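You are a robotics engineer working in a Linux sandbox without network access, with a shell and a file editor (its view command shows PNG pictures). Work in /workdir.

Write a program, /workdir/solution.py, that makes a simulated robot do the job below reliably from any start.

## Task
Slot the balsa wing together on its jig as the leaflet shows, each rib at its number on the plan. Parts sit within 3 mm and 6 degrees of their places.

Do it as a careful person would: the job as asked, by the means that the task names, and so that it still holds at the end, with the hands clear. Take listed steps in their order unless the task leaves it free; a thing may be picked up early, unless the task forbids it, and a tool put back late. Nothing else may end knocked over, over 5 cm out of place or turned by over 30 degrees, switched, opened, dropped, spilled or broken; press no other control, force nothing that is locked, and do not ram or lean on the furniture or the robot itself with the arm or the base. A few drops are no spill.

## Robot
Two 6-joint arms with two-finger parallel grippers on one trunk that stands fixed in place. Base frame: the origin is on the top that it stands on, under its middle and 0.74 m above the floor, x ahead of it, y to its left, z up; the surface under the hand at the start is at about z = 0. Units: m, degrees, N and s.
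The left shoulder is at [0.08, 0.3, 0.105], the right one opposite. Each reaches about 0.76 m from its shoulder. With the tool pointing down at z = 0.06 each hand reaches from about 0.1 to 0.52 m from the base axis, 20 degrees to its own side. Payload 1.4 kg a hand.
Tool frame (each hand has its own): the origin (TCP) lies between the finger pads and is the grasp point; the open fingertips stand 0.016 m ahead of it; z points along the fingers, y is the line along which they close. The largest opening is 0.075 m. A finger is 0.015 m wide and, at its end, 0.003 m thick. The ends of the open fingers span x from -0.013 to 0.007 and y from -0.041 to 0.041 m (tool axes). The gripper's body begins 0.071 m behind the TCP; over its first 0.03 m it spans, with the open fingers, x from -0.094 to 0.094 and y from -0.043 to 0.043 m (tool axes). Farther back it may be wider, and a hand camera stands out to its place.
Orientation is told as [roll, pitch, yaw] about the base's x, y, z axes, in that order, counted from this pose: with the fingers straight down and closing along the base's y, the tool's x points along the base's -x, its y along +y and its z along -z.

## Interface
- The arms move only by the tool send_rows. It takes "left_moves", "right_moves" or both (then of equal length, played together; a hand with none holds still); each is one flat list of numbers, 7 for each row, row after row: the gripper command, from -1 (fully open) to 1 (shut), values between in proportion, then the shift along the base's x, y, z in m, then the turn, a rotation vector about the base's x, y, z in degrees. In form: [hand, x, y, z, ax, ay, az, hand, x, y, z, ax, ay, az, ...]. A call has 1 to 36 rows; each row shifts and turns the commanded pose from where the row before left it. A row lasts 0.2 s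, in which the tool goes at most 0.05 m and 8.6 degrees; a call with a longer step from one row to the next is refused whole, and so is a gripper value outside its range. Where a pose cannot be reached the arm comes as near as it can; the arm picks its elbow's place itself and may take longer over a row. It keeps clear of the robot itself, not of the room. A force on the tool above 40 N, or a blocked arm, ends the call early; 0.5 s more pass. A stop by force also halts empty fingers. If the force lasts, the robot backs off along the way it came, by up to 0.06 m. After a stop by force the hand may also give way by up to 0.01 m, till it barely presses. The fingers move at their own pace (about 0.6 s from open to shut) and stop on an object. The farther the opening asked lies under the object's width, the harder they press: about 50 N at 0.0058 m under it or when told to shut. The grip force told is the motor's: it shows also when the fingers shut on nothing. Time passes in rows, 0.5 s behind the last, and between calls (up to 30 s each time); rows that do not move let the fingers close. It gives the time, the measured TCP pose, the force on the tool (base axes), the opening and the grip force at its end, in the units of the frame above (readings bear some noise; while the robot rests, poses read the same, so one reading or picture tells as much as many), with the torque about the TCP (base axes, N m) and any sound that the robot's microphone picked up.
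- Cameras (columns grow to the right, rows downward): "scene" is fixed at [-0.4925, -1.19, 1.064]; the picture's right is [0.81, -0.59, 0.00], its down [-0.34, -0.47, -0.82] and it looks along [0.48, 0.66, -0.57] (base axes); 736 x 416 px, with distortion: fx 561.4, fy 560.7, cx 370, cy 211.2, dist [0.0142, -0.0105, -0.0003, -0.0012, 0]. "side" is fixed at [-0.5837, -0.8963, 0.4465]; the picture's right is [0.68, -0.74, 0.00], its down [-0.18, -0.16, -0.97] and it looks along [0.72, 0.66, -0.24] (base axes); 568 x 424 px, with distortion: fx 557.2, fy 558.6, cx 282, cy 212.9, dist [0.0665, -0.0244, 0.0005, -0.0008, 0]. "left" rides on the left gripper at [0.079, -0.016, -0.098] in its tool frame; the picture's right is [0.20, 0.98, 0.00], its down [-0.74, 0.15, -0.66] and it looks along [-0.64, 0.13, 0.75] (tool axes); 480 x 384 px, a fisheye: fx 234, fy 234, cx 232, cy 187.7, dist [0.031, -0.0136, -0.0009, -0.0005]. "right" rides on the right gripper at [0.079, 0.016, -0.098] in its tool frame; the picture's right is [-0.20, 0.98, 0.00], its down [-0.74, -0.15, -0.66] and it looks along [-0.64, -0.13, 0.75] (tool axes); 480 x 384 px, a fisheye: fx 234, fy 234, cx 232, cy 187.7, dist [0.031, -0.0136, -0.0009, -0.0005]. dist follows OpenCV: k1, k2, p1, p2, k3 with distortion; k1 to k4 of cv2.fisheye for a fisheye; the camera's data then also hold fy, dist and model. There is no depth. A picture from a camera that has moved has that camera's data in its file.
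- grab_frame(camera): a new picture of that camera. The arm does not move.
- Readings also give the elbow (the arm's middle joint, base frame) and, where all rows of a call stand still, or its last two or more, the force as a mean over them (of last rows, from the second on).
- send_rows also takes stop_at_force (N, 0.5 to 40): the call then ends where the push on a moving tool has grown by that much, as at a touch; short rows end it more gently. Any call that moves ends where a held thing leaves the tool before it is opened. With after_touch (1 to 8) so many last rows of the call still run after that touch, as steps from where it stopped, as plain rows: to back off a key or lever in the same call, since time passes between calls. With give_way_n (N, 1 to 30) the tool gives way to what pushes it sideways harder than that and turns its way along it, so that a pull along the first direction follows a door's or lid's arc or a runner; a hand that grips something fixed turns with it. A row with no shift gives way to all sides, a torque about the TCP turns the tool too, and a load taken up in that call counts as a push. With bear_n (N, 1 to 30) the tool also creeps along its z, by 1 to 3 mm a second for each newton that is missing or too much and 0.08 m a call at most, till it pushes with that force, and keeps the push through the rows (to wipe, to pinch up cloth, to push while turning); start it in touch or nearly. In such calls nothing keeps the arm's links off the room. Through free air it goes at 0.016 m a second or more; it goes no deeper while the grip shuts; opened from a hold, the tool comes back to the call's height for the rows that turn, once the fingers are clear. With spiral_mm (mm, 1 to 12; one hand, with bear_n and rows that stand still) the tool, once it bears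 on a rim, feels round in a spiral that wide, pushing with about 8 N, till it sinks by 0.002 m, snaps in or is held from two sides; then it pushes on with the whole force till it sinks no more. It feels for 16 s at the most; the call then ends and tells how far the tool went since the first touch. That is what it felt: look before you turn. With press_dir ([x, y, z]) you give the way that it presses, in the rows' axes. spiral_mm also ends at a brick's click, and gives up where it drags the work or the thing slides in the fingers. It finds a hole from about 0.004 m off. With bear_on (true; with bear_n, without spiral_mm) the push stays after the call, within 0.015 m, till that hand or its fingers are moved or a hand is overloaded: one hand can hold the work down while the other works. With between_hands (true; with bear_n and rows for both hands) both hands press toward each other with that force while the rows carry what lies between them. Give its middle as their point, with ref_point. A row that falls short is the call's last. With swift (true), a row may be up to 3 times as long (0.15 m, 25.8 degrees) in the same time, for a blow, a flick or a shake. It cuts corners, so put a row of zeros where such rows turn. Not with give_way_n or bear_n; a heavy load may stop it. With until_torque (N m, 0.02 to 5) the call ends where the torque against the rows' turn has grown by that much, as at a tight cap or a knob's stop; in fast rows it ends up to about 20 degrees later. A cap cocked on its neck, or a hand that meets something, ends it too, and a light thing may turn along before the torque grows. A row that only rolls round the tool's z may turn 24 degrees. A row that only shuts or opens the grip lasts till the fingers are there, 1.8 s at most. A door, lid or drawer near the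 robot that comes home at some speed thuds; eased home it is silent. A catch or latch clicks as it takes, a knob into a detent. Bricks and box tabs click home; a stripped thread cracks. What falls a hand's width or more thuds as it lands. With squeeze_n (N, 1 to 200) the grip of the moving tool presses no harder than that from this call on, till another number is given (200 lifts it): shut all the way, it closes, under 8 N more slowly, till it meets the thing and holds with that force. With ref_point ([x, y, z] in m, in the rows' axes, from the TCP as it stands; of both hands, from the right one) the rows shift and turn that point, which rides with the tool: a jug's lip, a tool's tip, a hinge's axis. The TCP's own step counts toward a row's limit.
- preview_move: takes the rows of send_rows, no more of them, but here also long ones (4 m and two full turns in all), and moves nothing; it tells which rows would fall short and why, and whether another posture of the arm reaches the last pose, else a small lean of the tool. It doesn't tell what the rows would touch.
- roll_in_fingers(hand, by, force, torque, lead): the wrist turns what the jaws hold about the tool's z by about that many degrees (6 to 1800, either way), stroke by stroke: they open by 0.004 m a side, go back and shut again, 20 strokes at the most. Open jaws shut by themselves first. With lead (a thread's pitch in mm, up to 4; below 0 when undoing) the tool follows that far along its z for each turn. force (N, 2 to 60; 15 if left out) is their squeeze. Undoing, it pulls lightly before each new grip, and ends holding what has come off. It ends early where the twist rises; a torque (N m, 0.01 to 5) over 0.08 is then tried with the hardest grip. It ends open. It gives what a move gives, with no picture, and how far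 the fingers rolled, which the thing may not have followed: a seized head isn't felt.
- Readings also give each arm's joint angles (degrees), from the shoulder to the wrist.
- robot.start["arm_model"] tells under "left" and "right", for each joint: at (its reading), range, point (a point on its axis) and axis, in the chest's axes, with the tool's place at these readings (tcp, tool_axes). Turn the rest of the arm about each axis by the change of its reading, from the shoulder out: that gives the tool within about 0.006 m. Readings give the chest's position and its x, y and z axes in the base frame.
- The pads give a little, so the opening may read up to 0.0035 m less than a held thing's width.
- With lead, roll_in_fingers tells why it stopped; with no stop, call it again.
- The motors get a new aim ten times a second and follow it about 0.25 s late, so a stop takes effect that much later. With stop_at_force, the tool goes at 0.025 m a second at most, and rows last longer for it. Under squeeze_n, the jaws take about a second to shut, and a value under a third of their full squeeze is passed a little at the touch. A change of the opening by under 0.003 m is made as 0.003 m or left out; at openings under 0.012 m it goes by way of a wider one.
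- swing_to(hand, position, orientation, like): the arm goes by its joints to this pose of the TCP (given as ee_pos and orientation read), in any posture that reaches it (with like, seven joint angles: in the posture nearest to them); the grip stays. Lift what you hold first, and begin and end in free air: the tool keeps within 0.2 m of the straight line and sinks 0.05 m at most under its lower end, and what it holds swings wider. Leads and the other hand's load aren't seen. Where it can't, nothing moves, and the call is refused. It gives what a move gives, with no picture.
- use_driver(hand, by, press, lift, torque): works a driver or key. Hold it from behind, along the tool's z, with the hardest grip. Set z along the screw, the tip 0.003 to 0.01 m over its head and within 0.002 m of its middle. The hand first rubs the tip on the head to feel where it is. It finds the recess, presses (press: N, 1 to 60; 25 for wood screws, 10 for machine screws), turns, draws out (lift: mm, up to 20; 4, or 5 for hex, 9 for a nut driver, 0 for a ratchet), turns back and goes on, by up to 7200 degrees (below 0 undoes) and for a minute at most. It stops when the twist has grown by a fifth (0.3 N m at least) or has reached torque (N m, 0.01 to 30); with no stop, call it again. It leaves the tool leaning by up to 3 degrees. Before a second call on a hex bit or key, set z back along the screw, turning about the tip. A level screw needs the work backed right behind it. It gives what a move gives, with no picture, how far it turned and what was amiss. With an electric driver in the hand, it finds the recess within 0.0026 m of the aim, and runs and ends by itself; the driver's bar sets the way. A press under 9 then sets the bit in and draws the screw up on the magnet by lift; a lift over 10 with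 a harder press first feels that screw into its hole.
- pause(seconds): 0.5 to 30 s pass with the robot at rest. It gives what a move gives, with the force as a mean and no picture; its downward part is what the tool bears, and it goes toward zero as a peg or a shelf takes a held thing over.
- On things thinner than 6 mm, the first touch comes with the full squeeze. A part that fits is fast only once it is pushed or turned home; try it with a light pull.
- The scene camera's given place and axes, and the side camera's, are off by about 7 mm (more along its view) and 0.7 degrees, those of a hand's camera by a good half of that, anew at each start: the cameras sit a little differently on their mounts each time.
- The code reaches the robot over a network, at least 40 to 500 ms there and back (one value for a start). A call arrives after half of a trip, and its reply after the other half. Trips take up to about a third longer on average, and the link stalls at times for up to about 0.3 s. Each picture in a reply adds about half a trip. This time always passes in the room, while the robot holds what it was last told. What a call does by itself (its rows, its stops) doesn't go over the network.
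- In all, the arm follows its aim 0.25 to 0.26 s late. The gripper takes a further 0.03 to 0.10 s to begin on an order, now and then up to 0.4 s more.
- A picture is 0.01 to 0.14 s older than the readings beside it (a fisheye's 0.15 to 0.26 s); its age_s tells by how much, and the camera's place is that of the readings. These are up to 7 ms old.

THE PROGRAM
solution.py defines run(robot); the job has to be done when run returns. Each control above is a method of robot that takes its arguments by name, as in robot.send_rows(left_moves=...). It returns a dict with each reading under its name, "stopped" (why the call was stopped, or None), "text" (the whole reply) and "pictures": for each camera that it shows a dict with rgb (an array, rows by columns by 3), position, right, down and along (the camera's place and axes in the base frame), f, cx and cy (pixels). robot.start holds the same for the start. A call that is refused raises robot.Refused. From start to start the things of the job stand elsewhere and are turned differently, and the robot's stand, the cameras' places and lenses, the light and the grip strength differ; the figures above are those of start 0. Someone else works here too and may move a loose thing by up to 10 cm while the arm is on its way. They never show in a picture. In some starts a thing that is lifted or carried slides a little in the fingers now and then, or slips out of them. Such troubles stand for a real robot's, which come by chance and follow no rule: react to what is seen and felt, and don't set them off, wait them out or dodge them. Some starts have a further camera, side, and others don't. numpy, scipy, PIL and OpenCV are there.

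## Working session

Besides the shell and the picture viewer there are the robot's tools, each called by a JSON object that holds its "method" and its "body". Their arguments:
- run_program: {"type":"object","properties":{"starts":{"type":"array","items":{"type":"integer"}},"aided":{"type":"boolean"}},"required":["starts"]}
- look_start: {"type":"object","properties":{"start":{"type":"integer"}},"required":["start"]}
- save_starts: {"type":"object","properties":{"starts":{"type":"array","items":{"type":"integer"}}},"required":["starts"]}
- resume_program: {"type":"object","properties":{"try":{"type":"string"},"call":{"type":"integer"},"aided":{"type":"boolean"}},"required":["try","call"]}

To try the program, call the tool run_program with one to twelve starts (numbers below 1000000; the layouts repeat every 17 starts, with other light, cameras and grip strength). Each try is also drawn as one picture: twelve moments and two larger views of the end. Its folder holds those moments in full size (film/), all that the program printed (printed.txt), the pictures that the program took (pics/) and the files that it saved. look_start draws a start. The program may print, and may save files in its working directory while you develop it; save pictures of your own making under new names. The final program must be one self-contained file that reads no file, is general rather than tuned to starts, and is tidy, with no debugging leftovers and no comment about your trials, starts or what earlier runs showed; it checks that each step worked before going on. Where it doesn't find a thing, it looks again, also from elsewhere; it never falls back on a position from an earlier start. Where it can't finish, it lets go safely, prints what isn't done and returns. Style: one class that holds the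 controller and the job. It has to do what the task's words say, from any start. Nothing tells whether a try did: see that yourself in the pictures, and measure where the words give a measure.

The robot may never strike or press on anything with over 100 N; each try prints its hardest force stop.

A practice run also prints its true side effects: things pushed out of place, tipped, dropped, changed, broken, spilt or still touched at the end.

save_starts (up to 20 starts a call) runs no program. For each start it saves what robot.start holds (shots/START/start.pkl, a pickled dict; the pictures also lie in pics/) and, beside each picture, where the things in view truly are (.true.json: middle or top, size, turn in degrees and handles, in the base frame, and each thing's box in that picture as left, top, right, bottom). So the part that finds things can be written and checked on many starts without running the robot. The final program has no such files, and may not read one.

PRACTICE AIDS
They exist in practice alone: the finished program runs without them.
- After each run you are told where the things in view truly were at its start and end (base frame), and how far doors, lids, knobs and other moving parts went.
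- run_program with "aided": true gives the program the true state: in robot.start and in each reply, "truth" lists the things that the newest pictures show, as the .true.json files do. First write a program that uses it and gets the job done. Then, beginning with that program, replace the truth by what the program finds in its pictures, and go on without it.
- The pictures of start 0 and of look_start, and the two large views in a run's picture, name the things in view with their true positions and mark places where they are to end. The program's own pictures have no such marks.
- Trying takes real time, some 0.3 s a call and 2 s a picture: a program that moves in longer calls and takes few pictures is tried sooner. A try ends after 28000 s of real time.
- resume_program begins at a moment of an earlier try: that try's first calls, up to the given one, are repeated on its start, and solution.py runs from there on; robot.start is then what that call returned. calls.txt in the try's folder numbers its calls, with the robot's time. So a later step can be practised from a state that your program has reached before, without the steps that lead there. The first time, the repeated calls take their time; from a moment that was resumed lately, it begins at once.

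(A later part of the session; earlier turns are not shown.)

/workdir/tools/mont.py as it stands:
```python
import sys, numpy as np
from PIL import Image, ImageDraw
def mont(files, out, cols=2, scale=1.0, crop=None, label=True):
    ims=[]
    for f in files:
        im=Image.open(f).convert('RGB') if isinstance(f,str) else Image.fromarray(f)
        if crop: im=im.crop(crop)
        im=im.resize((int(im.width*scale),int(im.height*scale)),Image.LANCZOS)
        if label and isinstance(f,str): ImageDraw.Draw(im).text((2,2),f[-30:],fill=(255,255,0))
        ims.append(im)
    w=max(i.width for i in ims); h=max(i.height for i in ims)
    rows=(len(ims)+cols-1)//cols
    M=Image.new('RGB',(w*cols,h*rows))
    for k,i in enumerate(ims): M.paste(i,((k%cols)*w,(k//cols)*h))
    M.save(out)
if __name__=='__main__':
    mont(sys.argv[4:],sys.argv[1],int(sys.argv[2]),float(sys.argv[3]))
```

```bash
cd /workdir && sed -n 1,330p src/d_builder.py
```

```text
# ------------------------------------------------------------- the builder

FIXTURES = ("jig", "rib rack", "stick rack")
TABLE = ((0.08, 0.72), (-0.6, 0.6))
SLACK = np.array([0.13, 0.09, 0.09, 0.12, 0.1, 0.13]) * DEG
SHAKE = np.array([0.5, 0.8, -0.8, 1.3, 1.3, 1.3]) * DEG
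FULL_GAP = 75 * MM
HEADROOM = 55 * MM
SQUEEZE = 20
OPENING = 14 * MM
DETOUR = 2.5
STRETCH = np.array([0, 0, 15, 0, 0, 0]) * DEG
TRIM_STEP = np.repeat([5 * MM, 1.5 * DEG], 3)
PLAY = (1, 0.3, 0.2), (1, 0.1, 0.2)
SLIDE = (3, 0.1, 1.2), (0.2, 2, 0.1)
SHOVE = (3, 2, 1.5), (2, 1, 1)
GRIPPER_BODY = np.array([(x, y, z) for x, z in ((-95, -50), (-45, -50), (10, -50), (60, -65), (105, -70))
                         for y in range(-45, 46, 9)]) * MM


class WingBuilder:
    """The controller and the job. A step that goes wrong raises RuntimeError and is tried anew."""

    def __init__(self, robot):
        self.robot, self.reading = robot, robot.start
        self.parts = make_parts()
        self.shapes = {name: part.shape for name, part in self.parts.items()}
        self.shapes.update(zip(FIXTURES, (jig_shape(), rib_rack_shape(), stick_rack_shape())))
        self.fingers = {side: finger_shape(side) for side in (-1, 1)}
        self.fine_grid, self.coarse_grid = make_grid(*TABLE, 1 * MM), make_grid(*TABLE, 4 * MM)
        unknowns = [*self.shapes, *map(" ".join, product(HANDS, ("foot", "offset", "slack", "camera")))]
        self.blocks = {name: slice(6 * index, 6 * index + 6) for index, name in enumerate(unknowns)}
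        self.covariance = np.zeros((6 * len(unknowns),) * 2)
        self.things, self.arms = {}, {}
        for hand in HANDS:
            picture, tool = robot.start["pictures"][hand], self.read_tool(hand)
            chain, mount = make_chain(robot.start, hand), inverse(tool) @ camera_pose(picture)
            self.arms[hand] = Record(chain=chain, lens=make_lens(picture), mount=mount, joints=chain.home,
                                     offset=np.zeros(6), slack=np.zeros(6), trim=np.zeros(6), command=tool,
                                     gap=FULL_GAP, parked=False)
            pivot = adjoint(shift(*chain.points[0]))
            self.believe(f"{hand} foot", None, np.eye(4), pivot @ doubt(3, (0.5, 0.8, 0)) @ pivot.T)
            self.believe(f"{hand} camera", hand, mount, doubt(3.5, 0.35))
            self.renew(f"{hand} offset", np.eye(6) * (2 * DEG) ** 2)
            self.renew(f"{hand} slack", np.diag(SLACK ** 2))
        for one, other in product(HANDS, HANDS):
            self.covariance[self.blocks[f"{one} foot"], self.blocks[f"{other} foot"]] += doubt((30, 30, 0), (0, 0, 6))

    # ---- what is known

    def renew(self, name, covariance):
        block = self.blocks[name]
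        self.covariance[block], self.covariance[:, block] = 0, 0
        self.covariance[block, block] = covariance

    def loosen(self, name, covariance):
        self.covariance[self.blocks[name], self.blocks[name]] += covariance

    def believe(self, name, parent, frame, covariance):
        """Take a thing to be at this pose in a fixture's or a hand's axes (None: the base's)."""
        self.things[name] = Record(parent=parent, frame=frame)
        self.renew(name, covariance)

    def locate(self, name):
        """A pose in the base, and the step in its own axes that a change of each unknown makes."""
        if name is None:
            return np.eye(4), np.zeros((6, len(self.covariance)))
        if name in HANDS:
            arm = self.arms[name]
            tool, jacobian = forward(arm.chain, arm.joints + arm.offset + arm.slack)
            foot, slopes = self.locate(f"{name} foot")
            slopes = adjoint(inverse(tool)) @ slopes
            for kind in ("offset", "slack"):
                slopes[:, self.blocks[f"{name} {kind}"]] = adjoint(pose(axes=tool[:3, :3].T)) @ jacobian
            return foot @ tool, slopes
        thing = self.things[name]
        parent, slopes = self.locate(thing.parent)
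        slopes = adjoint(inverse(thing.frame)) @ slopes
        slopes[:, self.blocks[name]] += np.eye(6)
        return parent @ thing.frame, slopes

    def relate(self, name, other):
        (frame, slopes), (origin, origin_slopes) = self.locate(name), self.locate(other)
        frame = inverse(origin) @ frame
        return frame, slopes - adjoint(inverse(frame)) @ origin_slopes

    def where(self, name, other=None):
        return self.relate(name, other)[0]

    def carried_by(self, parent):
        return [name for name in ORDER if name in self.things and self.things[name].parent == parent]

    def absorb(self, slopes, firmness, pull, floor):
        """One update of the filter by a fit, which is trusted no further than the floor."""
        across = self.covariance @ slopes.T
        gain = across @ np.linalg.inv(np.eye(6) + firmness @ (slopes @ across + floor))
        change = gain @ pull
        self.covariance -= gain @ firmness @ across.T
        self.covariance = (self.covariance + self.covariance.T) / 2
        for name, thing in self.things.items():
            thing.frame = nudged(thing.frame, change[self.blocks[name]])
        for hand, arm in self.arms.items():
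            arm.offset += change[self.blocks[f"{hand} offset"]]
            arm.slack += change[self.blocks[f"{hand} slack"]]

    def heights(self, without=None):
        """The height of what stands on the table, over the fine grid."""
        names = [name for name in self.shapes if name in self.things and name != without]
        return from_above([(self.shapes[name], self.where(name)) for name in names], self.fine_grid)[0]

    def height_at(self, heights, points):
        return lookup(heights, (points[..., :2] - self.fine_grid.origin) / self.fine_grid.cell)

    # ---- seeing

    def sketch(self, view, trial=()):
        """Draw the fingers, the known things and those on trial (name: pose) as a view would show them."""
        base = inverse(view.camera)
        frames = dict({name: self.where(name) for name in self.shapes if name in self.things}, **dict(trial))
        placed = {name: (self.shapes[name], base @ frame) for name, frame in frames.items()}
        for side, shape in self.fingers.items():
            placed[side] = shape, self.where(view.hand, f"{view.hand} camera") @ shift(y=side * view.gap / 2)
        drawing = draw(view, placed, base[:3, 2])
        view.clear = view.lens.inside & ~grown(covered(drawing, self.fingers) > 0, 4)
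        return drawing

    def marks_of(self, view, drawing, names, frame):
        """The marks of drawn things, as those of one body with this pose in the camera."""
        found = [(edge_marks(view, drawing, name, view.lens.inside if name in self.fingers else view.clear),
                  inverse(frame) @ drawing.placed[name][1]) for name in names]
        found = [item for item in found if item[0]]
        return joined(found) if found else None

    def measure(self, view, name, marks, floor, least=0.38):
        """Fit marks that ride on a thing, and learn from the fit if it is a good one."""
        if not marks:
            return None
        frame, slopes = self.relate(name, f"{view.hand} camera")
        fit = fit_edges(view, marks, frame, slopes @ self.covariance @ slopes.T + floor)
        fit.good = fit.match > least and fit.surprise < 6 and fit.size > 8
        if fit.good:
            self.absorb(slopes, fit.firmness, fit.pull, floor)
            view.camera = self.where(f"{view.hand} camera")
        return fit

    def track(self, view):
        camera = f"{view.hand} camera"
        held = self.carried_by(view.hand)
        fixtures = sorted((name for name in FIXTURES if name in self.things),
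                          key=lambda name: norm(self.where(name, view.hand)[:3, 3]))
        drawing = self.sketch(view)
        for name in fixtures[:1]:
            marks = self.marks_of(view, drawing, [name] + self.carried_by(name), drawing.placed[name][1])
            self.measure(view, name, marks, doubt(0.3, 0.1))
            drawing = self.sketch(view)
        view.fits = {}
        if not held:
            marks = self.marks_of(view, drawing, self.fingers, self.where(view.hand, camera))
            marks = marks and chosen(marks, marks["point"][:, 2] > -45 * MM)
            view.fits[view.hand] = self.measure(view, view.hand, marks, doubt(0.4, 0.5))
        for name in fixtures + [name for name in ORDER if name in self.things]:
            if norm(drawing.placed[name][1][:3, 3]) < 0.4:
                view.fits[name] = self.measure(view, name, edge_marks(view, drawing, name, view.clear), doubt(0.1, 0.04))
        return view

    def snap(self, hand):
        view = make_view(self.robot.grab_frame(camera=hand)["pictures"][hand], self.arms[hand].lens)
        view.hand, view.gap, view.camera = hand, self.reading[f"{hand}_finger_gap"], self.where(f"{hand} camera")
        return view

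    def look(self, hand):
        return self.track(self.snap(hand))

    def try_place(self, views, members, frame, covariance):
        """Fit a group (name: pose in the group) to views from a guessed pose, without believing in it."""
        for share in (1, 0.2, 0.03):
            fits, left = [], covariance * share
            for view in views:
                drawing = self.sketch(view, {name: frame @ own for name, own in members.items()})
                seen = inverse(view.camera) @ frame
                marks = self.marks_of(view, drawing, members, seen)
                if marks:
                    fit = fit_edges(view, marks, seen, left)
                    fit.bare = bare_spots(view, drawing, list(members)[-1])
                    frame = view.camera @ fit.frame
                    left = np.linalg.inv(np.linalg.inv(left) + fit.firmness) + doubt(0.6, 0.15)
                    fits.append(fit)
        size = sum(fit.size for fit in fits)
        return Record(frame=frame, fits=fits, size=size, match=sum(fit.size * fit.match for fit in fits) / (size + 1e-9))

    def shows(self, view, name):
        """Whether a view bears out that a part is where it is believed to be."""
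        drawing = self.sketch(view)
        marks, bare = edge_marks(view, drawing, name, view.clear), bare_spots(view, drawing, name)
        fit = marks and fit_edges(view, marks, drawing.placed[name][1], doubt(0.4, 0.1))
        self.say('   shows', name, fit and round(fit.match, 2), fit and round(fit.size), bare.sum(), len(bare))
        return bool(fit and fit.match > 0.36 and fit.size > 8 and bare.sum() < 0.04 * len(bare))

    # ---- moving

    def read_tool(self, hand):
        return shift(*self.reading[f"{hand}_ee_pos"]) @ turn(*self.reading[f"{hand}_orientation"]) @ DOWN

    def send(self, hand, commands, rest=2, **options):
        """Play commanded poses, one a row, and some rows of rest."""
        arm = self.arms[hand]
        poses = [arm.command, *commands]
        poses = np.array(poses + poses[-1:] * rest)
        rows = np.insert(base_step(poses[:-1], poses[1:]) / np.repeat([1, DEG], 3), 0, 1 - 2 * arm.gap / FULL_GAP, 1)
        arm.command, arm.parked, trouble = poses[-1], False, None
        for first in range(0, len(rows), 36):
            self.reading = self.robot.send_rows(**{f"{hand}_moves": rows[first:first + 36].ravel().tolist()}, **options)
            trouble = self.reading["stopped"] or ("out of reach" in self.reading["text"] and "a move fell short")
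            if trouble:
                arm.command = self.read_tool(hand)
                break
        arm.joints, arm.slack = backward(arm.chain, self.read_tool(hand))[0], np.zeros(6)
        self.renew(f"{hand} slack", np.diag(SLACK ** 2))
        self.loosen(f"{hand} offset", np.eye(6) * (0.01 * DEG) ** 2)
        if trouble:
            raise RuntimeError(f"the {hand} arm stopped: {trouble}")

    def commands_for(self, hand, tools, shake=0):
        """What to command so that the tool truly gets to these poses; a shake to and fro frees the joints' friction."""
        arm = self.arms[hand]
        tools = self.where(None, f"{hand} foot") @ [moved(tool, arm.trim) for tool in tools]
        joints = backward(arm.chain, tools)[0] - arm.offset
        joints += (shake * (-1) ** np.arange(len(tools)))[:, None] * SHAKE
        return forward(arm.chain, joints.clip(arm.chain.limits[0] + DEG, arm.chain.limits[1] - DEG))[0]

    def move(self, hand, *tools, speed=1.0, rest=2):
        """Go through these poses on straight lines, turning the way that the wrist can."""
        arm = self.arms[hand]
        corners = np.array([arm.command, *self.commands_for(hand, tools)])
        joints = backward(arm.chain, corners)[0]
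        commands = []
        for start, end, first, last in zip(corners, corners[1:], joints, joints[1:]):
            share = np.linspace(0, 1, 21)[:, None]
            frames = forward(arm.chain, first + (last - first) * share)[0]
            spin = 20 * norm(base_step(frames[:-1], frames[1:])[:, 3:]).max()
            count = int(max(norm(end[:3, 3] - start[:3, 3]) / 0.035, spin / (8 * DEG)) / speed) + 1
            share = np.linspace(0, 1, count + 1)[1:, None]
            frames = forward(arm.chain, first + (last - first) * share)[0]
            frames[:, :3, 3] = start[:3, 3] + (end[:3, 3] - start[:3, 3]) * share
            commands += list(frames)
        self.send(hand, commands, rest)

    def settle(self, hand, tool):
        """Go to a pose near by and shake the joints free of their friction."""
        self.move(hand, tool, speed=0.3, rest=0)
        self.send(hand, self.commands_for(hand, [tool] * 10, np.linspace(1.2, 0, 10)))

    def raised(self, hand, tool):
        """A pose lifted till the fingertips and what they hold clear everything on the table."""
        lows = [apply(tool @ self.things[name].frame, self.shapes[name].corners)[:, 2].min()
                for name in self.carried_by(hand)]
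        return shift(z=max(0, HEADROOM - min([tool[2, 3] - FINGERTIP, *lows]))) @ tool

    def travel(self, hand, tool):
        """Go over everything to above a pose, with the other arm out of the way."""
        self.park(HANDS[hand == HANDS[0]])
        self.move(hand, self.raised(hand, self.where(hand)), self.raised(hand, tool))

    def aside(self, hand, x, y, z, yaw=0):
        """A pose with the fingers down; y and yaw count toward the hand's own side."""
        side = np.sign(self.arms[hand].chain.points[0, 1])
        return shift(x, side * y, z) @ turn(yaw=side * yaw) @ DOWN

    def park(self, hand):
        if not self.arms[hand].parked:
            self.move(hand, self.raised(hand, self.where(hand)), self.aside(hand, 0.24, 0.42, 0.13, 30))
            self.arms[hand].parked = True

    def effort(self, hand, tools):
        """How awkward these poses are for an arm; infinite where it has no room to spare."""
        arm = self.arms[hand]
        joints, room = backward(arm.chain, self.where(None, f"{hand} foot") @ tools)
        joints -= arm.offset
        spare = np.minimum(joints - arm.chain.limits[0] - STRETCH, arm.chain.limits[1] - joints).min(-1) / DEG
        return np.where((room >= 0) & (spare > 4), (2 - spare / 6).clip(0) ** 2, np.inf)

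    # ---- finding things

    def chart(self, views, heights):
        known = [name for name in ORDER if name in self.things]
        for view in views:
            view.explained = grown(covered(self.sketch(view), known) > 0, 2)
        return mosaic(views, self.coarse_grid, heights + np.zeros(self.coarse_grid.places.shape[:2]))

    def best_views(self, views, name, frame):
        return sorted(views, key=lambda view: -visibility(view.lens, view.clear, view.camera, self.shapes[name], frame))

    def inspect(self, name):
        """Bring an open hand to where its camera sees a part best."""
        shape, frame = self.shapes[name], self.where(name)
        tools = [shift(*apply(frame, shape.middle)[:2]) @ turn(yaw=yaw) @ shift(x, y, 0.09) @ DOWN
                 for x, y, yaw in product(np.arange(-0.15, 0.1, 0.04), np.arange(-0.16, 0.17, 0.04), range(-150, 151, 30))]
        tools, options = [tool for tool in tools if 0.17 < tool[0, 3] < 0.43], []
        for hand, arm in self.arms.items():
            options += [(visibility(arm.lens, arm.clear, tool @ arm.mount, shape, frame) / (4 + arm.parked + effort),
                         hand, tool) for tool, effort in zip(tools, self.effort(hand, tools)) if effort < np.inf]
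        _, hand, tool = max(options, key=lambda option: option[0])
        self.arms[hand].gap = FULL_GAP
        self.travel(hand, tool)
        return hand

    def sweep(self, hand, attempt=0):
        """Look over a hand's half of the table, from other places at each attempt."""
        views, wander = [], np.random.default_rng(attempt).uniform(-1, 1, (4, 4)) * [0.02, 0.05, 0.01, 20] * bool(attempt)
        self.arms[hand].gap = FULL_GAP
        for place in wander + [(0.27, 0.05, 0.13, 0), (0.36, 0.1, 0.1, -80), (0.35, 0.24, 0.12, -80), (0.34, 0.38, 0.12, 0)]:
            self.travel(hand, self.where(f"{hand} foot") @ self.aside(hand, *place))
            views.append(self.look(hand))
        return views

    def find_fixture(self, name, views):
        """Seek the jig, or a rack with its parts in it, in these views."""
        members = {name: np.eye(4), **RACKS.get(name, {})}
        guesses = likely_places([(self.shapes[member], frame) for member, frame in members.items()],
                                *self.chart(views, 15 * MM), self.coarse_grid, [0, 1] if name in RACKS else [1, 2], 3)
        trials = [self.try_place(self.best_views(views, name, frame)[:1], members, frame, doubt(7, 2))
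                  for frame in guesses]
        self.say(name, [(round(t.match, 2), round(t.size), (t.frame[:3, 3] * 1e3).round()) for t in trials])
        trials = [trial for trial in trials if trial.match > (0.2 if name in RACKS else 0.5) and trial.size > 100]
        best = max(trials, key=lambda trial: trial.size * (trial.match - 0.15), default=None)
        if best and name not in self.things:
            level = shift(*best.frame[:2, 3]) @ turn(yaw=np.arctan2(best.frame[1, 0], best.frame[0, 0]) / DEG)
            self.believe(name, None, level, doubt((2, 2, 0.2), (0.05, 0.05, 0.7)) * (name in RACKS))
            for member, frame in RACKS.get(name, {}).items():
                self.believe(member, name, frame, part_doubt(self.parts[member], *PLAY))
```

```bash
cd /workdir && sed -n 331,800p src/d_builder.py
```

```text
        return best

    def calibrate(self, hand):
        """Find the jig, by which all places are reckoned, and learn an arm's errors from looks at it."""
        arm = self.arms[hand]
        for x, y in ((0.26, 0.06), (0.24, -0.02), (0.26, 0.2), (0.34, 0.1), (0.2, 0.1), (0.3, 0.35)):
            self.travel(hand, self.aside(hand, x, y, 0.12))
            view = self.snap(hand)
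            trial = self.find_fixture("jig", [view])
            if trial:
                break
        else:
            raise RuntimeError("the jig isn't to be seen")
        fit, arm.clear = trial.fits[0], view.clear
        for floor in (doubt(6, 2), doubt(2, 0.6), doubt(0.7, 0.2)):
            frame, slopes = self.relate("jig", f"{hand} camera")
            self.absorb(slopes, fit.firmness, fit.firmness @ own_step(frame, fit.frame), floor)
        for *place, gap in ((0, 0.08, 0.07, 0, 20), (0.04, 0.04, 0.08, -45, 50), (0.04, 0.05, 0.11, -90, 20)):
            arm.gap = gap * MM
            self.travel(hand, self.where("jig") @ self.aside(hand, *place))
            self.look(hand)

    def number_ribs(self, views):
        """Tell the ribs in the rack apart by where their tails end."""
        reach, seen = np.arange(60.0, 112.0, 0.5), 0
        line = np.c_[reach, 0 * reach, 0 * reach + 5] * MM
        wanted = np.array([np.tanh(rib_tail(number) + 0.5 - reach) for number in range(1, 10)])
        for view in views:
            rack = inverse(view.camera) @ self.where("rib rack")
            points = np.array([apply(rack @ slot, line) for slot in RIB_SLOTS])
            pixels = project(view.lens, points)
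            trust = lookup(view.clear, pixels) * (unit(points) @ rack[:3, 2]) ** 6
            seen = seen + (2 * resample(view.traits[..., 0], pixels) - 1) * trust
        self.say('tails', (109.5 - (60 + (np.sign(seen) + 1).sum(1) / 4 - .5)) / 4.5)
        for name, slot in zip(RIBS, linear_sum_assignment(-wanted @ np.sign(seen).T)[1]):
            self.believe(name, "rib rack", RIB_SLOTS[slot], part_doubt(self.parts[name], *PLAY))

    def find_rack(self, rack, views):
        for attempt in range(1, 5):
            if self.find_fixture(rack, views):
                views = [self.look(self.inspect(name)) for name in list(RACKS[rack])[1::3]]
                if rack == "rib rack":
                    self.number_ribs(views)
                absent = [name for name in RACKS[rack] if not any(self.shows(view, name) for view in views)]
                found = len(absent) <= 0.6 * len(RACKS[rack])
                self.say('absent', absent)
                for name in absent if found else [rack, *RACKS[rack]]:
                    del self.things[name]
                if found:
                    return views
            views = [view for hand in HANDS for view in self.sweep(hand, attempt)]
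        raise LookupError(f"the {rack} isn't to be seen")

    def spot(self, name, views):
        """Seek a part in the wood that the views show and no other part explains."""
        part, grid = self.parts[name], self.coarse_grid
        self.things.pop(name, None)
        bed = cv2.morphologyEx(self.heights(), cv2.MORPH_CLOSE, np.ones((41, 41), np.uint8))
        chart = self.chart(views, self.height_at(bed, grid.places) + part.shape.middle[2])
        best, judges = None, []
        for frame in likely_places([(part.shape, np.eye(4))], *chart, grid, [0], 5):
            frame = shift(z=np.percentile(self.height_at(bed, apply(frame, part.shape.corners)), 70)) @ frame
            if not judges or norm(frame[:3, 3] - judges[0]) > 0.1:
                judges = frame[:3, 3], self.best_views(views, name, frame)
            frame = fit_wood(judges[1][:4], part.shape, frame, part_doubt(part, (20, 5, 6), (0.3, 3, 3)))
            trial = self.try_place(judges[1][:2], {name: np.eye(4)}, frame, part_doubt(part, (3, 1.5, 1.5), (1, 1, 1)))
            bare = np.concatenate([[1]] + [fit.bare for fit in trial.fits])
            trial.score = trial.size * (trial.match - 0.3) - bare.sum() / 10
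            self.say('   cand', name, round(trial.score, 1), (trial.frame[:3, 3] * 1e3).round(), round(np.arctan2(frame[1, 0], frame[0, 0]) / DEG), round(trial.match, 2), round(trial.size), bare.sum(), len(bare))
            if trial.match > 0.45 and bare.mean() < 0.05 and trial.size > 30 and (not best or trial.score > best.score):
                best = trial
        if best:
            self.believe(name, None, best.frame, part_doubt(part, (1.5, 1, 1), (1, 0.7, 0.7)))
        return bool(best)

    def find(self, name, views=()):
        """Seek a part in the views at hand and then all over the table, and make sure of it by a look of its own."""
        for attempt in range(5):
            if views and self.spot(name, views) and self.spot(name, [self.look(self.inspect(name)), *views]):
                return
            views = [view for hand in HANDS for view in self.sweep(hand, attempt)]
        raise LookupError(f"the {name} isn't to be seen")

    def survey(self):
        views = []
        for hand in HANDS:
            self.calibrate(hand)
            views += self.sweep(hand)
        for rack in reversed(RACKS):
            views += self.find_rack(rack, views)
        for name in reversed(ORDER):
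            if name not in self.things:
                self.find(name, views)

    # ---- choosing a grip

    def grip_costs(self, name, frames, heights, opening):
        """The cost of each hand and grip (the last two axes) for a part at each of these poses."""
        part = self.parts[name]
        tools = (np.array(frames)[:, None] @ part.grips).reshape(-1, 4, 4)
        high = tools.copy()
        high[:, 2, 3] += np.repeat([HEADROOM - apply(frame, part.shape.corners)[:, 2].min() for frame in frames],
                                   len(part.grips))
        hull = np.vstack([shape.samples["point"][::2] + [0, side * (part.width + opening) / 2, 0]
                          for side, shape in self.fingers.items()])
        hull = np.vstack([hull[hull[:, 2] > -15 * MM], GRIPPER_BODY])
        points = hull @ np.swapaxes(tools[:, :3, :3], 1, 2) + tools[:, None, :3, 3]
        clash = (self.height_at(heights, points) - points[..., 2]).max(1).clip(0) / MM
        costs = np.array([self.effort(hand, tools) + self.effort(hand, high) + clash for hand in HANDS])
        return np.swapaxes(costs.reshape(2, len(frames), -1), 0, 1) + part.costs / 2

    def rests(self, name, heights):
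        """Level, free places on the jig's board or just behind it where a part can be set down."""
        shape, jig = self.shapes[name], self.where("jig")
        near, found = cv2.dilate(heights, np.ones((21, 21), np.uint8)), []
        for x, y, yaw in product((-33, 20, 70, 175), range(-120, 121, 40), range(0, 360, 30)):
            frame = jig @ shift(x * MM, y * MM) @ turn(yaw=yaw) @ shift(*-shape.middle[:2])
            level = self.height_at(heights, apply(frame, 0.4 * shape.corners + 0.6 * shape.middle)).min()
            points = apply(frame, shape.samples["point"])
            if self.height_at(near, points).max() < level + MM and apply(inverse(jig), points)[:, 0].max() < 0.23:
                found.append(shift(z=level) @ frame)
        return found

    def plan(self, name):
        """A hand and a grip for a part, and where to set it down if no grip takes it to its seat in one go."""
        part, heights = self.parts[name], self.heights(without=name)
        here = self.grip_costs(name, [self.where(name)], heights, OPENING)[0]
        there = self.grip_costs(name, [self.where("jig") @ part.seat @ part.way[-1]], heights, 0)[0]
        costs, rest = here + there, None
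        if costs.min() > DETOUR:
            rests = self.rests(name, heights)
            between = self.grip_costs(name, rests, heights, OPENING)
            totals = (here + between).min((1, 2)) + (between + there).min((1, 2)) + DETOUR
            if totals.min() < costs.min():
                costs, rest = here + between[totals.argmin()], rests[totals.argmin()]
        if costs.min() > 30:
            raise LookupError(f"no grip reaches the {name}")
        hand, grip = np.unravel_index(costs.argmin(), costs.shape)
        self.say('plan', name, HANDS[hand], 'grip', grip, round(costs.min(), 1), 'direct', round((here + there).min(), 1), None if rest is None else (rest[:3, 3] * 1e3, round(np.arctan2(rest[1, 0], rest[0, 0]) / DEG)))
        return HANDS[hand], part.grips[grip], rest

    # ---- handling a part

    def watch(self, hand, name):
        """Look, and make sure of a part; it may have slid in the fingers or been moved."""
        change = part_doubt(self.parts[name], *(SLIDE if self.things[name].parent == hand else SHOVE))
        self.loosen(name, change / 25)
        view = self.look(hand)
        for share in (1, 9, 0):
            if self.shows(view, name):
                return view
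            self.loosen(name, share * change)
            self.track(self.track(view))
        del self.things[name]
        raise RuntimeError(f"the {name} isn't where it was")

    def steer(self, hand, name, aim, tolerance):
        """Settle, look and correct till the fingertips, and the line that they pinch, lie close to aim()."""
        arm, line = self.arms[hand], np.array([[-0.07, 0, FINGERTIP], [0.07, 0, FINGERTIP]])
        for gain in (0.8, 0.5, 0.4, 0.4):
            tool = aim()
            self.settle(hand, tool)
            self.watch(hand, name)
            meant = self.where(f"{hand} foot") @ forward(arm.chain, backward(arm.chain, arm.command)[0] + arm.offset)[0]
            arm.trim += gain * (base_step(self.where(hand), meant) - arm.trim).clip(-TRIM_STEP, TRIM_STEP)
            self.say('   steer', mmdeg(base_step(tool, self.where(hand))), 'aim', mmdeg(base_step(tool, aim())), 'trim', mmdeg(arm.trim))
            if norm(apply(tool, line) - apply(aim(), line)).max() > 25 * MM:
                raise RuntimeError(f"the {name} has moved")
            if norm((apply(self.where(hand), line) - apply(aim(), line)) * [1, 1, 0.6]).max() < tolerance:
                break

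    def pick(self, hand, name, grip):
        arm, part = self.arms[hand], self.parts[name]
        arm.gap = part.width + OPENING
        self.travel(hand, self.where(name) @ grip)
        self.steer(hand, name, lambda: self.raised(hand, self.where(name) @ grip), 5 * MM)
        self.steer(hand, name, lambda: self.where(name) @ grip, 1.6 * MM)
        frame = self.where(name, hand)
        arm.gap = 0
        self.send(hand, [], rest=6, squeeze_n=SQUEEZE)
        self.say('   gap', self.reading[hand + '_finger_gap'], self.reading[hand + '_finger_force'], self.reading[hand + '_contact_force'])
        across = frame[:3, part.across]
        frame = moved(np.eye(4), np.r_[0, 0, 0, np.cross(across, [0, np.sign(across[1]), 0])]) @ frame
        frame[1, 3] = 0
        self.believe(name, hand, frame, part_doubt(part, (0.7, 0.3, 0.5), (0.5, 0.3, 0.3)))
        tool = self.where(hand)
        self.send(hand, self.commands_for(hand, [shift(z=z * MM) @ tool for z in range(2, 22, 3)], 0.5), rest=0)
        self.move(hand, self.raised(hand, tool), speed=0.5, rest=0)
        self.say('   gap', self.reading[hand + '_finger_gap'], self.reading[hand + '_finger_force'], self.reading[hand + '_contact_force'])

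    def work_down(self, hand, tools, reach):
        """Follow poses downward a little at a time; where the part rests on a rim, feel round in growing circles."""
        heights = np.array([tool[2, 3] for tool in tools[::-1]]) - tools[-1][2, 3]
        steps = np.array([base_step(tools[-1], tool) for tool in tools[::-1]])
        height = asked = heights[-1]
        radius = 0
        while height > 0.9 * MM and radius < 6 * MM:
            rows = np.arange(16 if radius else 6)
            goal = max(height - (3 if radius else 4.5) * MM, -2 * MM)
            levels, asked = np.interp(rows, [-1, 3], [asked, goal]), goal
            path = np.array([np.interp(levels, heights, step) for step in steps.T])
            circles = [np.cos(rows * np.pi / 3), np.sin(rows * np.pi / 3), np.sin(rows * np.pi / 2) / reach]
            path[2] = levels
            path[[0, 1, 5]] += radius * np.interp(rows, [-1, 1, 9, 15], [0, 1, 1, 0]) * circles
            shake = np.interp(rows[::-1], [0, 2], [0, 0.5])
            self.send(hand, self.commands_for(hand, [moved(tools[-1], step) for step in path.T], shake), rest=0)
            earlier, height = height, self.where(hand)[2, 3] - tools[-1][2, 3]
            self.say('     down r', round(radius / MM, 1), 'asked', round(asked / MM, 1), mmdeg(base_step(tools[-1], self.where(hand))), self.reading[hand + '_contact_force'])
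            radius = 0 if earlier - height > 1.2 * MM else max(radius, MM) + 1.4 * MM
        self.send(hand, self.commands_for(hand, [shift(z=height - 1.5 * MM) @ tools[-1]] * 5, np.linspace(0.6, 0, 5)))

    def misplacement(self, name, frame):
        """How far a part's corners lie from where they would at a pose: the most along each of that pose's axes."""
        corners = self.shapes[name].corners
        return abs(apply(inverse(frame) @ self.where(name), corners) - corners).max(0)

    def lower(self, hand, name, way, tolerance):
        """Bring a held part down along its way till it is seen to have arrived."""
        def tool_for(frame):
            return frame @ inverse(self.things[name].frame)

        self.travel(hand, tool_for(way[0]))
        for attempt in range(3):
            self.loosen(name, part_doubt(self.parts[name], (3, 0, 0.3), (0, 0.3, 0)))
            before = self.things[name].frame
            self.watch(hand, name)
            self.say('   held', mmdeg(own_step(before, self.things[name].frame)))
            self.steer(hand, name, lambda: tool_for(way[0]), tolerance)
            self.work_down(hand, [tool_for(frame) for frame in way], np.ptp(self.shapes[name].corners) / 1.5)
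            self.watch(hand, name)
            self.say('   lowered', mmdeg(own_step(way[-1], self.where(name))), 'tool', mmdeg(base_step(tool_for(way[-1]), self.where(hand))))
            if self.where(hand)[2, 3] - tool_for(way[-1])[2, 3] < 2.2 * MM:
                return

    def release(self, hand, name):
        arm, part = self.arms[hand], self.parts[name]
        tool = self.where(hand)
        self.believe(name, "jig", self.where(name, "jig"), part_doubt(part, (2, 1, 1.5), (1, 1.5, 0.5)))
        arm.gap = part.width + 6 * MM
        self.send(hand, self.commands_for(hand, [tool]), rest=3)
        self.move(hand, tool @ shift(z=-20 * MM), speed=0.15, rest=0)
        self.move(hand, self.raised(hand, self.where(hand)), rest=0)
        self.watch(self.inspect(name), name)

    def seated(self, name):
        return norm(self.misplacement(name, self.where("jig") @ self.parts[name].seat)) < 2.6 * MM

    def fit(self, name):
        part = self.parts[name]
        for _ in range(5):
            try:
                if name not in self.things:
                    self.find(name)
                self.say('state', name, mmdeg(own_step(self.where("jig") @ part.seat, self.where(name))), 'truth', self.truly(name))
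                if self.seated(name):
                    self.believe(name, "jig", part.seat, part_doubt(part, *PLAY))
                    return
                hand, grip, rest = self.plan(name)
                self.pick(hand, name, grip)
                if rest is None:
                    self.lower(hand, name, [self.where("jig") @ part.seat @ frame for frame in part.way], 1.6 * MM)
                else:
                    self.lower(hand, name, [shift(z=10 * MM) @ rest, rest], 5 * MM)
                self.release(hand, name)
            except RuntimeError as trouble:
                self.say('TROUBLE', trouble)
                print(trouble)
        raise LookupError(f"the {name} doesn't go into its seat")

    def run(self):
        self.survey()
        for name in ORDER:
            self.fit(name)


def mmdeg(s): return np.asarray(s) / np.repeat([MM, DEG], 3)


def run(robot):
    WingBuilder(robot).run()
```

```bash
cd /workdir && cat dev/debug.py && cat tools/ed.py tools/dl.sh tools/ov.py && ls tools runs
```

```text
"""Development wrapper: logs, snapshots, truth comparison."""
import os; os.environ['OMP_NUM_THREADS']='1'; os.environ['OPENBLAS_NUM_THREADS']='1'
import sys,pickle,copy,time,traceback,glob
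import numpy as np, cv2
cv2.setNumThreads(1)
try:
    from threadpoolctl import threadpool_limits; threadpool_limits(1)
except Exception: pass
import wing
from wing import *
np.set_printoptions(precision=2,suppress=True,linewidth=220,legacy='1.25')
STATIC=('robot','parts','shapes','fingers','fine_grid','coarse_grid','out','hull')
def mmdeg(s): return np.asarray(s)/np.repeat([MM,DEG],3)
class Tap:
    def __init__(s,r): s.r=r; s.start=r.start; s.Refused=r.Refused; s.n=0; s.truth={}; s.f=open('log.pkl','wb'); s.note('start',{},r.start)
    def note(s,k,a,r):
        for t in r.get('truth') or []: s.truth[t['name']]=t
        r=dict(r)
        if k!='start' and r.get('pictures'): r['pictures']={c:{**p,'rgb':None} for c,p in r['pictures'].items()}
        s.dump(dict(kind=k,n=s.n,args=a,r=r))
    def dump(s,e): pickle.dump(e,s.f); s.f.flush()
    def __getattr__(s,k):
        def f(**a):
            s.n+=1; r=getattr(s.r,k)(**a); s.note(k,a,r); return r
        return f
def snapshot(b):
    d={k:v for k,v in b.__dict__.items() if k not in STATIC and k not in('arms','views')}
    d['reading']={k:v for k,v in d['reading'].items() if k!='pictures'}
    d['arms']={h:{k:v for k,v in a.__dict__.items() if k!='lens'} for h,a in b.arms.items()}
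    d['blur']={h:getattr(a.lens,'blur',None) for h,a in b.arms.items()}
    return copy.deepcopy(d)
def restore(b,d):
    d=copy.deepcopy(d)
    for h,a in d.pop('arms').items(): b.arms[h].__dict__.update(a)
    for h,x in d.pop('blur').items():
        if x: b.arms[h].lens.blur=x
    b.__dict__.update(d)
def entries(run,start='*'):
    d=glob.glob(f'/workdir/runs/{run:03d}_start{start}')[0]; out=[]
    with open(d+'/log.pkl','rb') as f:
        while True:
            try: e=pickle.load(f)
            except Exception: break
            e['dir']=d; out.append(e)
    files=sorted((f for f in glob.glob(d+'/pics/*.png') if not os.path.basename(f).startswith('000_')),key=lambda f:int(os.path.basename(f).split('_')[0]))
    g=[e for e in out if e['kind']=='grab_frame']
    for e,f in zip(g,files[len(files)-len(g):] if len(files)>=len(g) else files): e['file']=f
    return out
def withpic(e):
    r=dict(e['r'])
    if e['kind']=='grab_frame':
        c=e['args']['camera']; r['pictures']={c:{**r['pictures'][c],'rgb':cv2.imread(e['file'])[...,::-1].copy()}}
    return r
class Replay:
    Refused=ValueError
    def __init__(s,run,start='*'): s.E=entries(run,start); s.start=s.E[0]['r']; s.calls={e['n']:e for e in s.E if e['kind'] not in('start','snap')}; s.snaps={e['n']:e['d'] for e in s.E if e['kind']=='snap'}; s.n=0; s.truth={}
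    def dump(s,e): pass
    def __getattr__(s,k):
        def f(**a):
            s.n+=1
            if s.n not in s.calls or s.calls[s.n]['kind']!=k: raise EOFError(f'replay diverged at {s.n} {k}')
            r=withpic(s.calls[s.n])
            for t in r.get('truth') or []: s.truth[t['name']]=t
            return r
        return f
NUM='one two three four five six seven eight nine'.split()
TRUE={'main spar':'main spar','rear spar':'rear spar','trailing edge':'trailing edge strip','dowel':'leading edge dowel','top spar':'top spar','tip block':'wing tip block',**{f'rib {i+1}':f'number {n} rib' for i,n in enumerate(NUM)}}
def short(n): return ''.join(w[:2] for w in n.split())
class Dbg(WingBuilder):
    out=None
    def say(s,*a): print(f'[{s.robot.n}]',*a,file=s.out or sys.stdout,flush=True)
    def look(s,hand,*a,**k):
        s.robot.dump(dict(kind='snap',n=s.robot.n,d=snapshot(s)))
        v=super().look(hand,*a,**k)
        s.say('  look',hand[0],' '.join(f"{short(n)}:{f.match*100:.0f}/{f.size:.0f}"+(f"s{f.surprise:.0f}" if f.surprise>3 else '')+('' if f.good else '!') for n,f in v.fits.items() if f))
        return v
    def vs_truth(s,name):
        t=s.robot.truth.get(TRUE[name])
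        if not t or name not in s.things: return None
        c=s.shapes[name].corners; return (apply(s.where(name),(c.min(0)+c.max(0))/2)-t['centre'])/MM
    def truly(s,name):
        t=s.robot.truth.get(TRUE[name])
        if not t: return None
        c=apply(s.parts[name].seat,s.shapes[name].corners); y=-0.0105+0.1*(s.where('jig')[1,3]>0.04)
        return (np.array(t['centre'])-(c.min(0)+c.max(0))/2-[0.271,y,0])/MM,t['yaw'],t['tilt'],t['foot_top_z']
def overlay(b,v,rgb,k=2,trial=()):
    d=b.sketch(v,trial); L=cv2.resize(d.labels.astype(np.float32),None,fx=k/2,fy=k/2,interpolation=cv2.INTER_NEAREST)
    im=cv2.resize(np.ascontiguousarray(rgb[:v.lens.rows]),None,fx=k,fy=k,interpolation=cv2.INTER_CUBIC)
    for n in d.placed:
        m=edge_marks(v,d,n,v.lens.inside if n in b.fingers else v.clear)
        if not m: continue
        T=d.placed[n][1]; off,q,_=edge_candidates(v,m,T,2); h=(q/(1+(off/.7)**2)**2).max(1)
        for p,x in zip(in_picture(v.lens,m,T)[0],h): cv2.circle(im,tuple(int(a) for a in((p+.5)*k-.5)*16),7*k,(0,255,0) if x>.5 else (255,255,0) if x>.15 else (255,0,0),-1,cv2.LINE_AA,4)
    return np.ascontiguousarray(im[::-1,::-1])
def go(robot,job=None,resume=None,cls=Dbg):
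    t=time.process_time(); w=time.time()
    if resume:
        old=Replay(*resume[:2]); now=robot.start
        class P:
            start=old.start; Refused=robot.Refused
            def __getattr__(s,k): return getattr(robot,k)
        b=cls(Tap(P())); restore(b,old.snaps[resume[2]]); b.robot.n=resume[2]
    else: b=cls(Tap(robot))
    b.out=open('dbg.txt','w')
    try: (job or cls.run)(b)
    except Exception: traceback.print_exc(file=sys.stdout); traceback.print_exc(file=b.out)
    b.robot.dump(dict(kind='snap',n=b.robot.n,d=snapshot(b)))
    print('calls',b.robot.n,'sim',b.reading['time_s'],'cpu',round(time.process_time()-t),'wall',round(time.time()-w)); b.out.close()
def at(run,start,n,R=None):
    """The builder just before the look that is call n, and that look."""
    R=R or Replay(run,start); b=Dbg(R); restore(b,R.snaps[n-1]); R.n=n-1; e=R.calls[n]; h=e['args']['camera']
    return b,h,withpic(e)['pictures'][h]['rgb']
import re
def sub(path,old,new,count=1):
    s=open(path).read(); assert s.count(old)>=1,('missing',old[:70]); assert count!=1 or s.count(old)==1,('multiple',old[:70])
    open(path,'w').write(s.replace(old,new))
def defn(path,name,new):
    """Replace a function or method (empty text deletes it)."""
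    s=open(path).read(); m=re.search(r'^( *)def '+name+r'\(',s,re.M); assert m,name
    ind=len(m.group(1)); e=re.search(r'\n\n+(?= {0,%d}\S)'%ind,s[m.start():]); end=m.start()+e.start() if e else len(s.rstrip())
    if not new.strip(): s=s[:m.start()]+s[m.start()+e.end():]
    else: s=s[:m.start()]+new.strip('\n')+s[end:]
    open(path,'w').write(s)
A,B,C,D=['/workdir/src/'+n for n in('a_geometry.py','b_shapes.py','c_vision.py','d_builder.py')]
#!/bin/bash
# dl.sh run start from to pattern
f=$(printf "/workdir/runs/%03d_start%s/dbg.txt" $1 $2)
awk -v a=$3 -v b=$4 '{n=substr($1,2)+0; if(n>=a&&n<=b) print}' $f | grep -E "$5" | sed -E 's/([0-9]\.[0-9])[0-9]+([] ,])/\1\2/g; s/ +/ /g; s/\[ /[/g; s/ \]/]/g' | cut -c1-${6:-150}
import sys; sys.path[:0]=['/workdir/dev','/workdir/tools']
from debug import *
from mont import mont
# usage: ov.py run start scale raw|ov[c] n n n      (c: crop round the fingers)
if os.path.exists('/workdir/v/m.png'): os.remove('/workdir/v/m.png')
run,start,k=int(sys.argv[1]),sys.argv[2],int(sys.argv[3]); R=Replay(run,start); ims=[]; mode=sys.argv[4]
for n in map(int,sys.argv[5:]):
    n=min((m+1 for m in R.snaps if m+1 in R.calls),key=lambda m:abs(m-n))
    b,h,rgb=at(run,start,n,R)
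    if mode[:2]=='ov': v=b.look(h); im=overlay(b,v,rgb,k)
    else: im=cv2.resize(np.ascontiguousarray(rgb[263::-1,::-1]),None,fx=k,fy=k,interpolation=cv2.INTER_CUBIC)
    if mode[-1]=='c': im=np.ascontiguousarray(im[60*k:,170*k:330*k])
    cv2.putText(im,str(n),(5,20),0,.7,(255,255,0),2); ims.append(im)
mont(ims,'/workdir/v/m.png',min(len(ims),max(1,1940//ims[0].shape[1])))
runs:
002_start3
003_start3
004_start11
004_start12
004_start3
005_start3
006_start11
006_start12
007_start11
007_start12
008_start9
009_start1
009_start10
009_start11
009_start16
009_start2
009_start5
010_start12
011_start0
011_start12
011_start7

tools:
ba.py
dl.sh
ed.py
fitfinger.py
fitjig.py
fitrib.py
fitstick.py
lg.py
mont.py
ov.py
prep.py
rect.py
show.py
t1.py
t10.py
t11.py
t12.py
t13.py
t14.py
t2.py
t3.py
t4.py
t5.py
t6.py
t7.py
t8.py
t9.py
```

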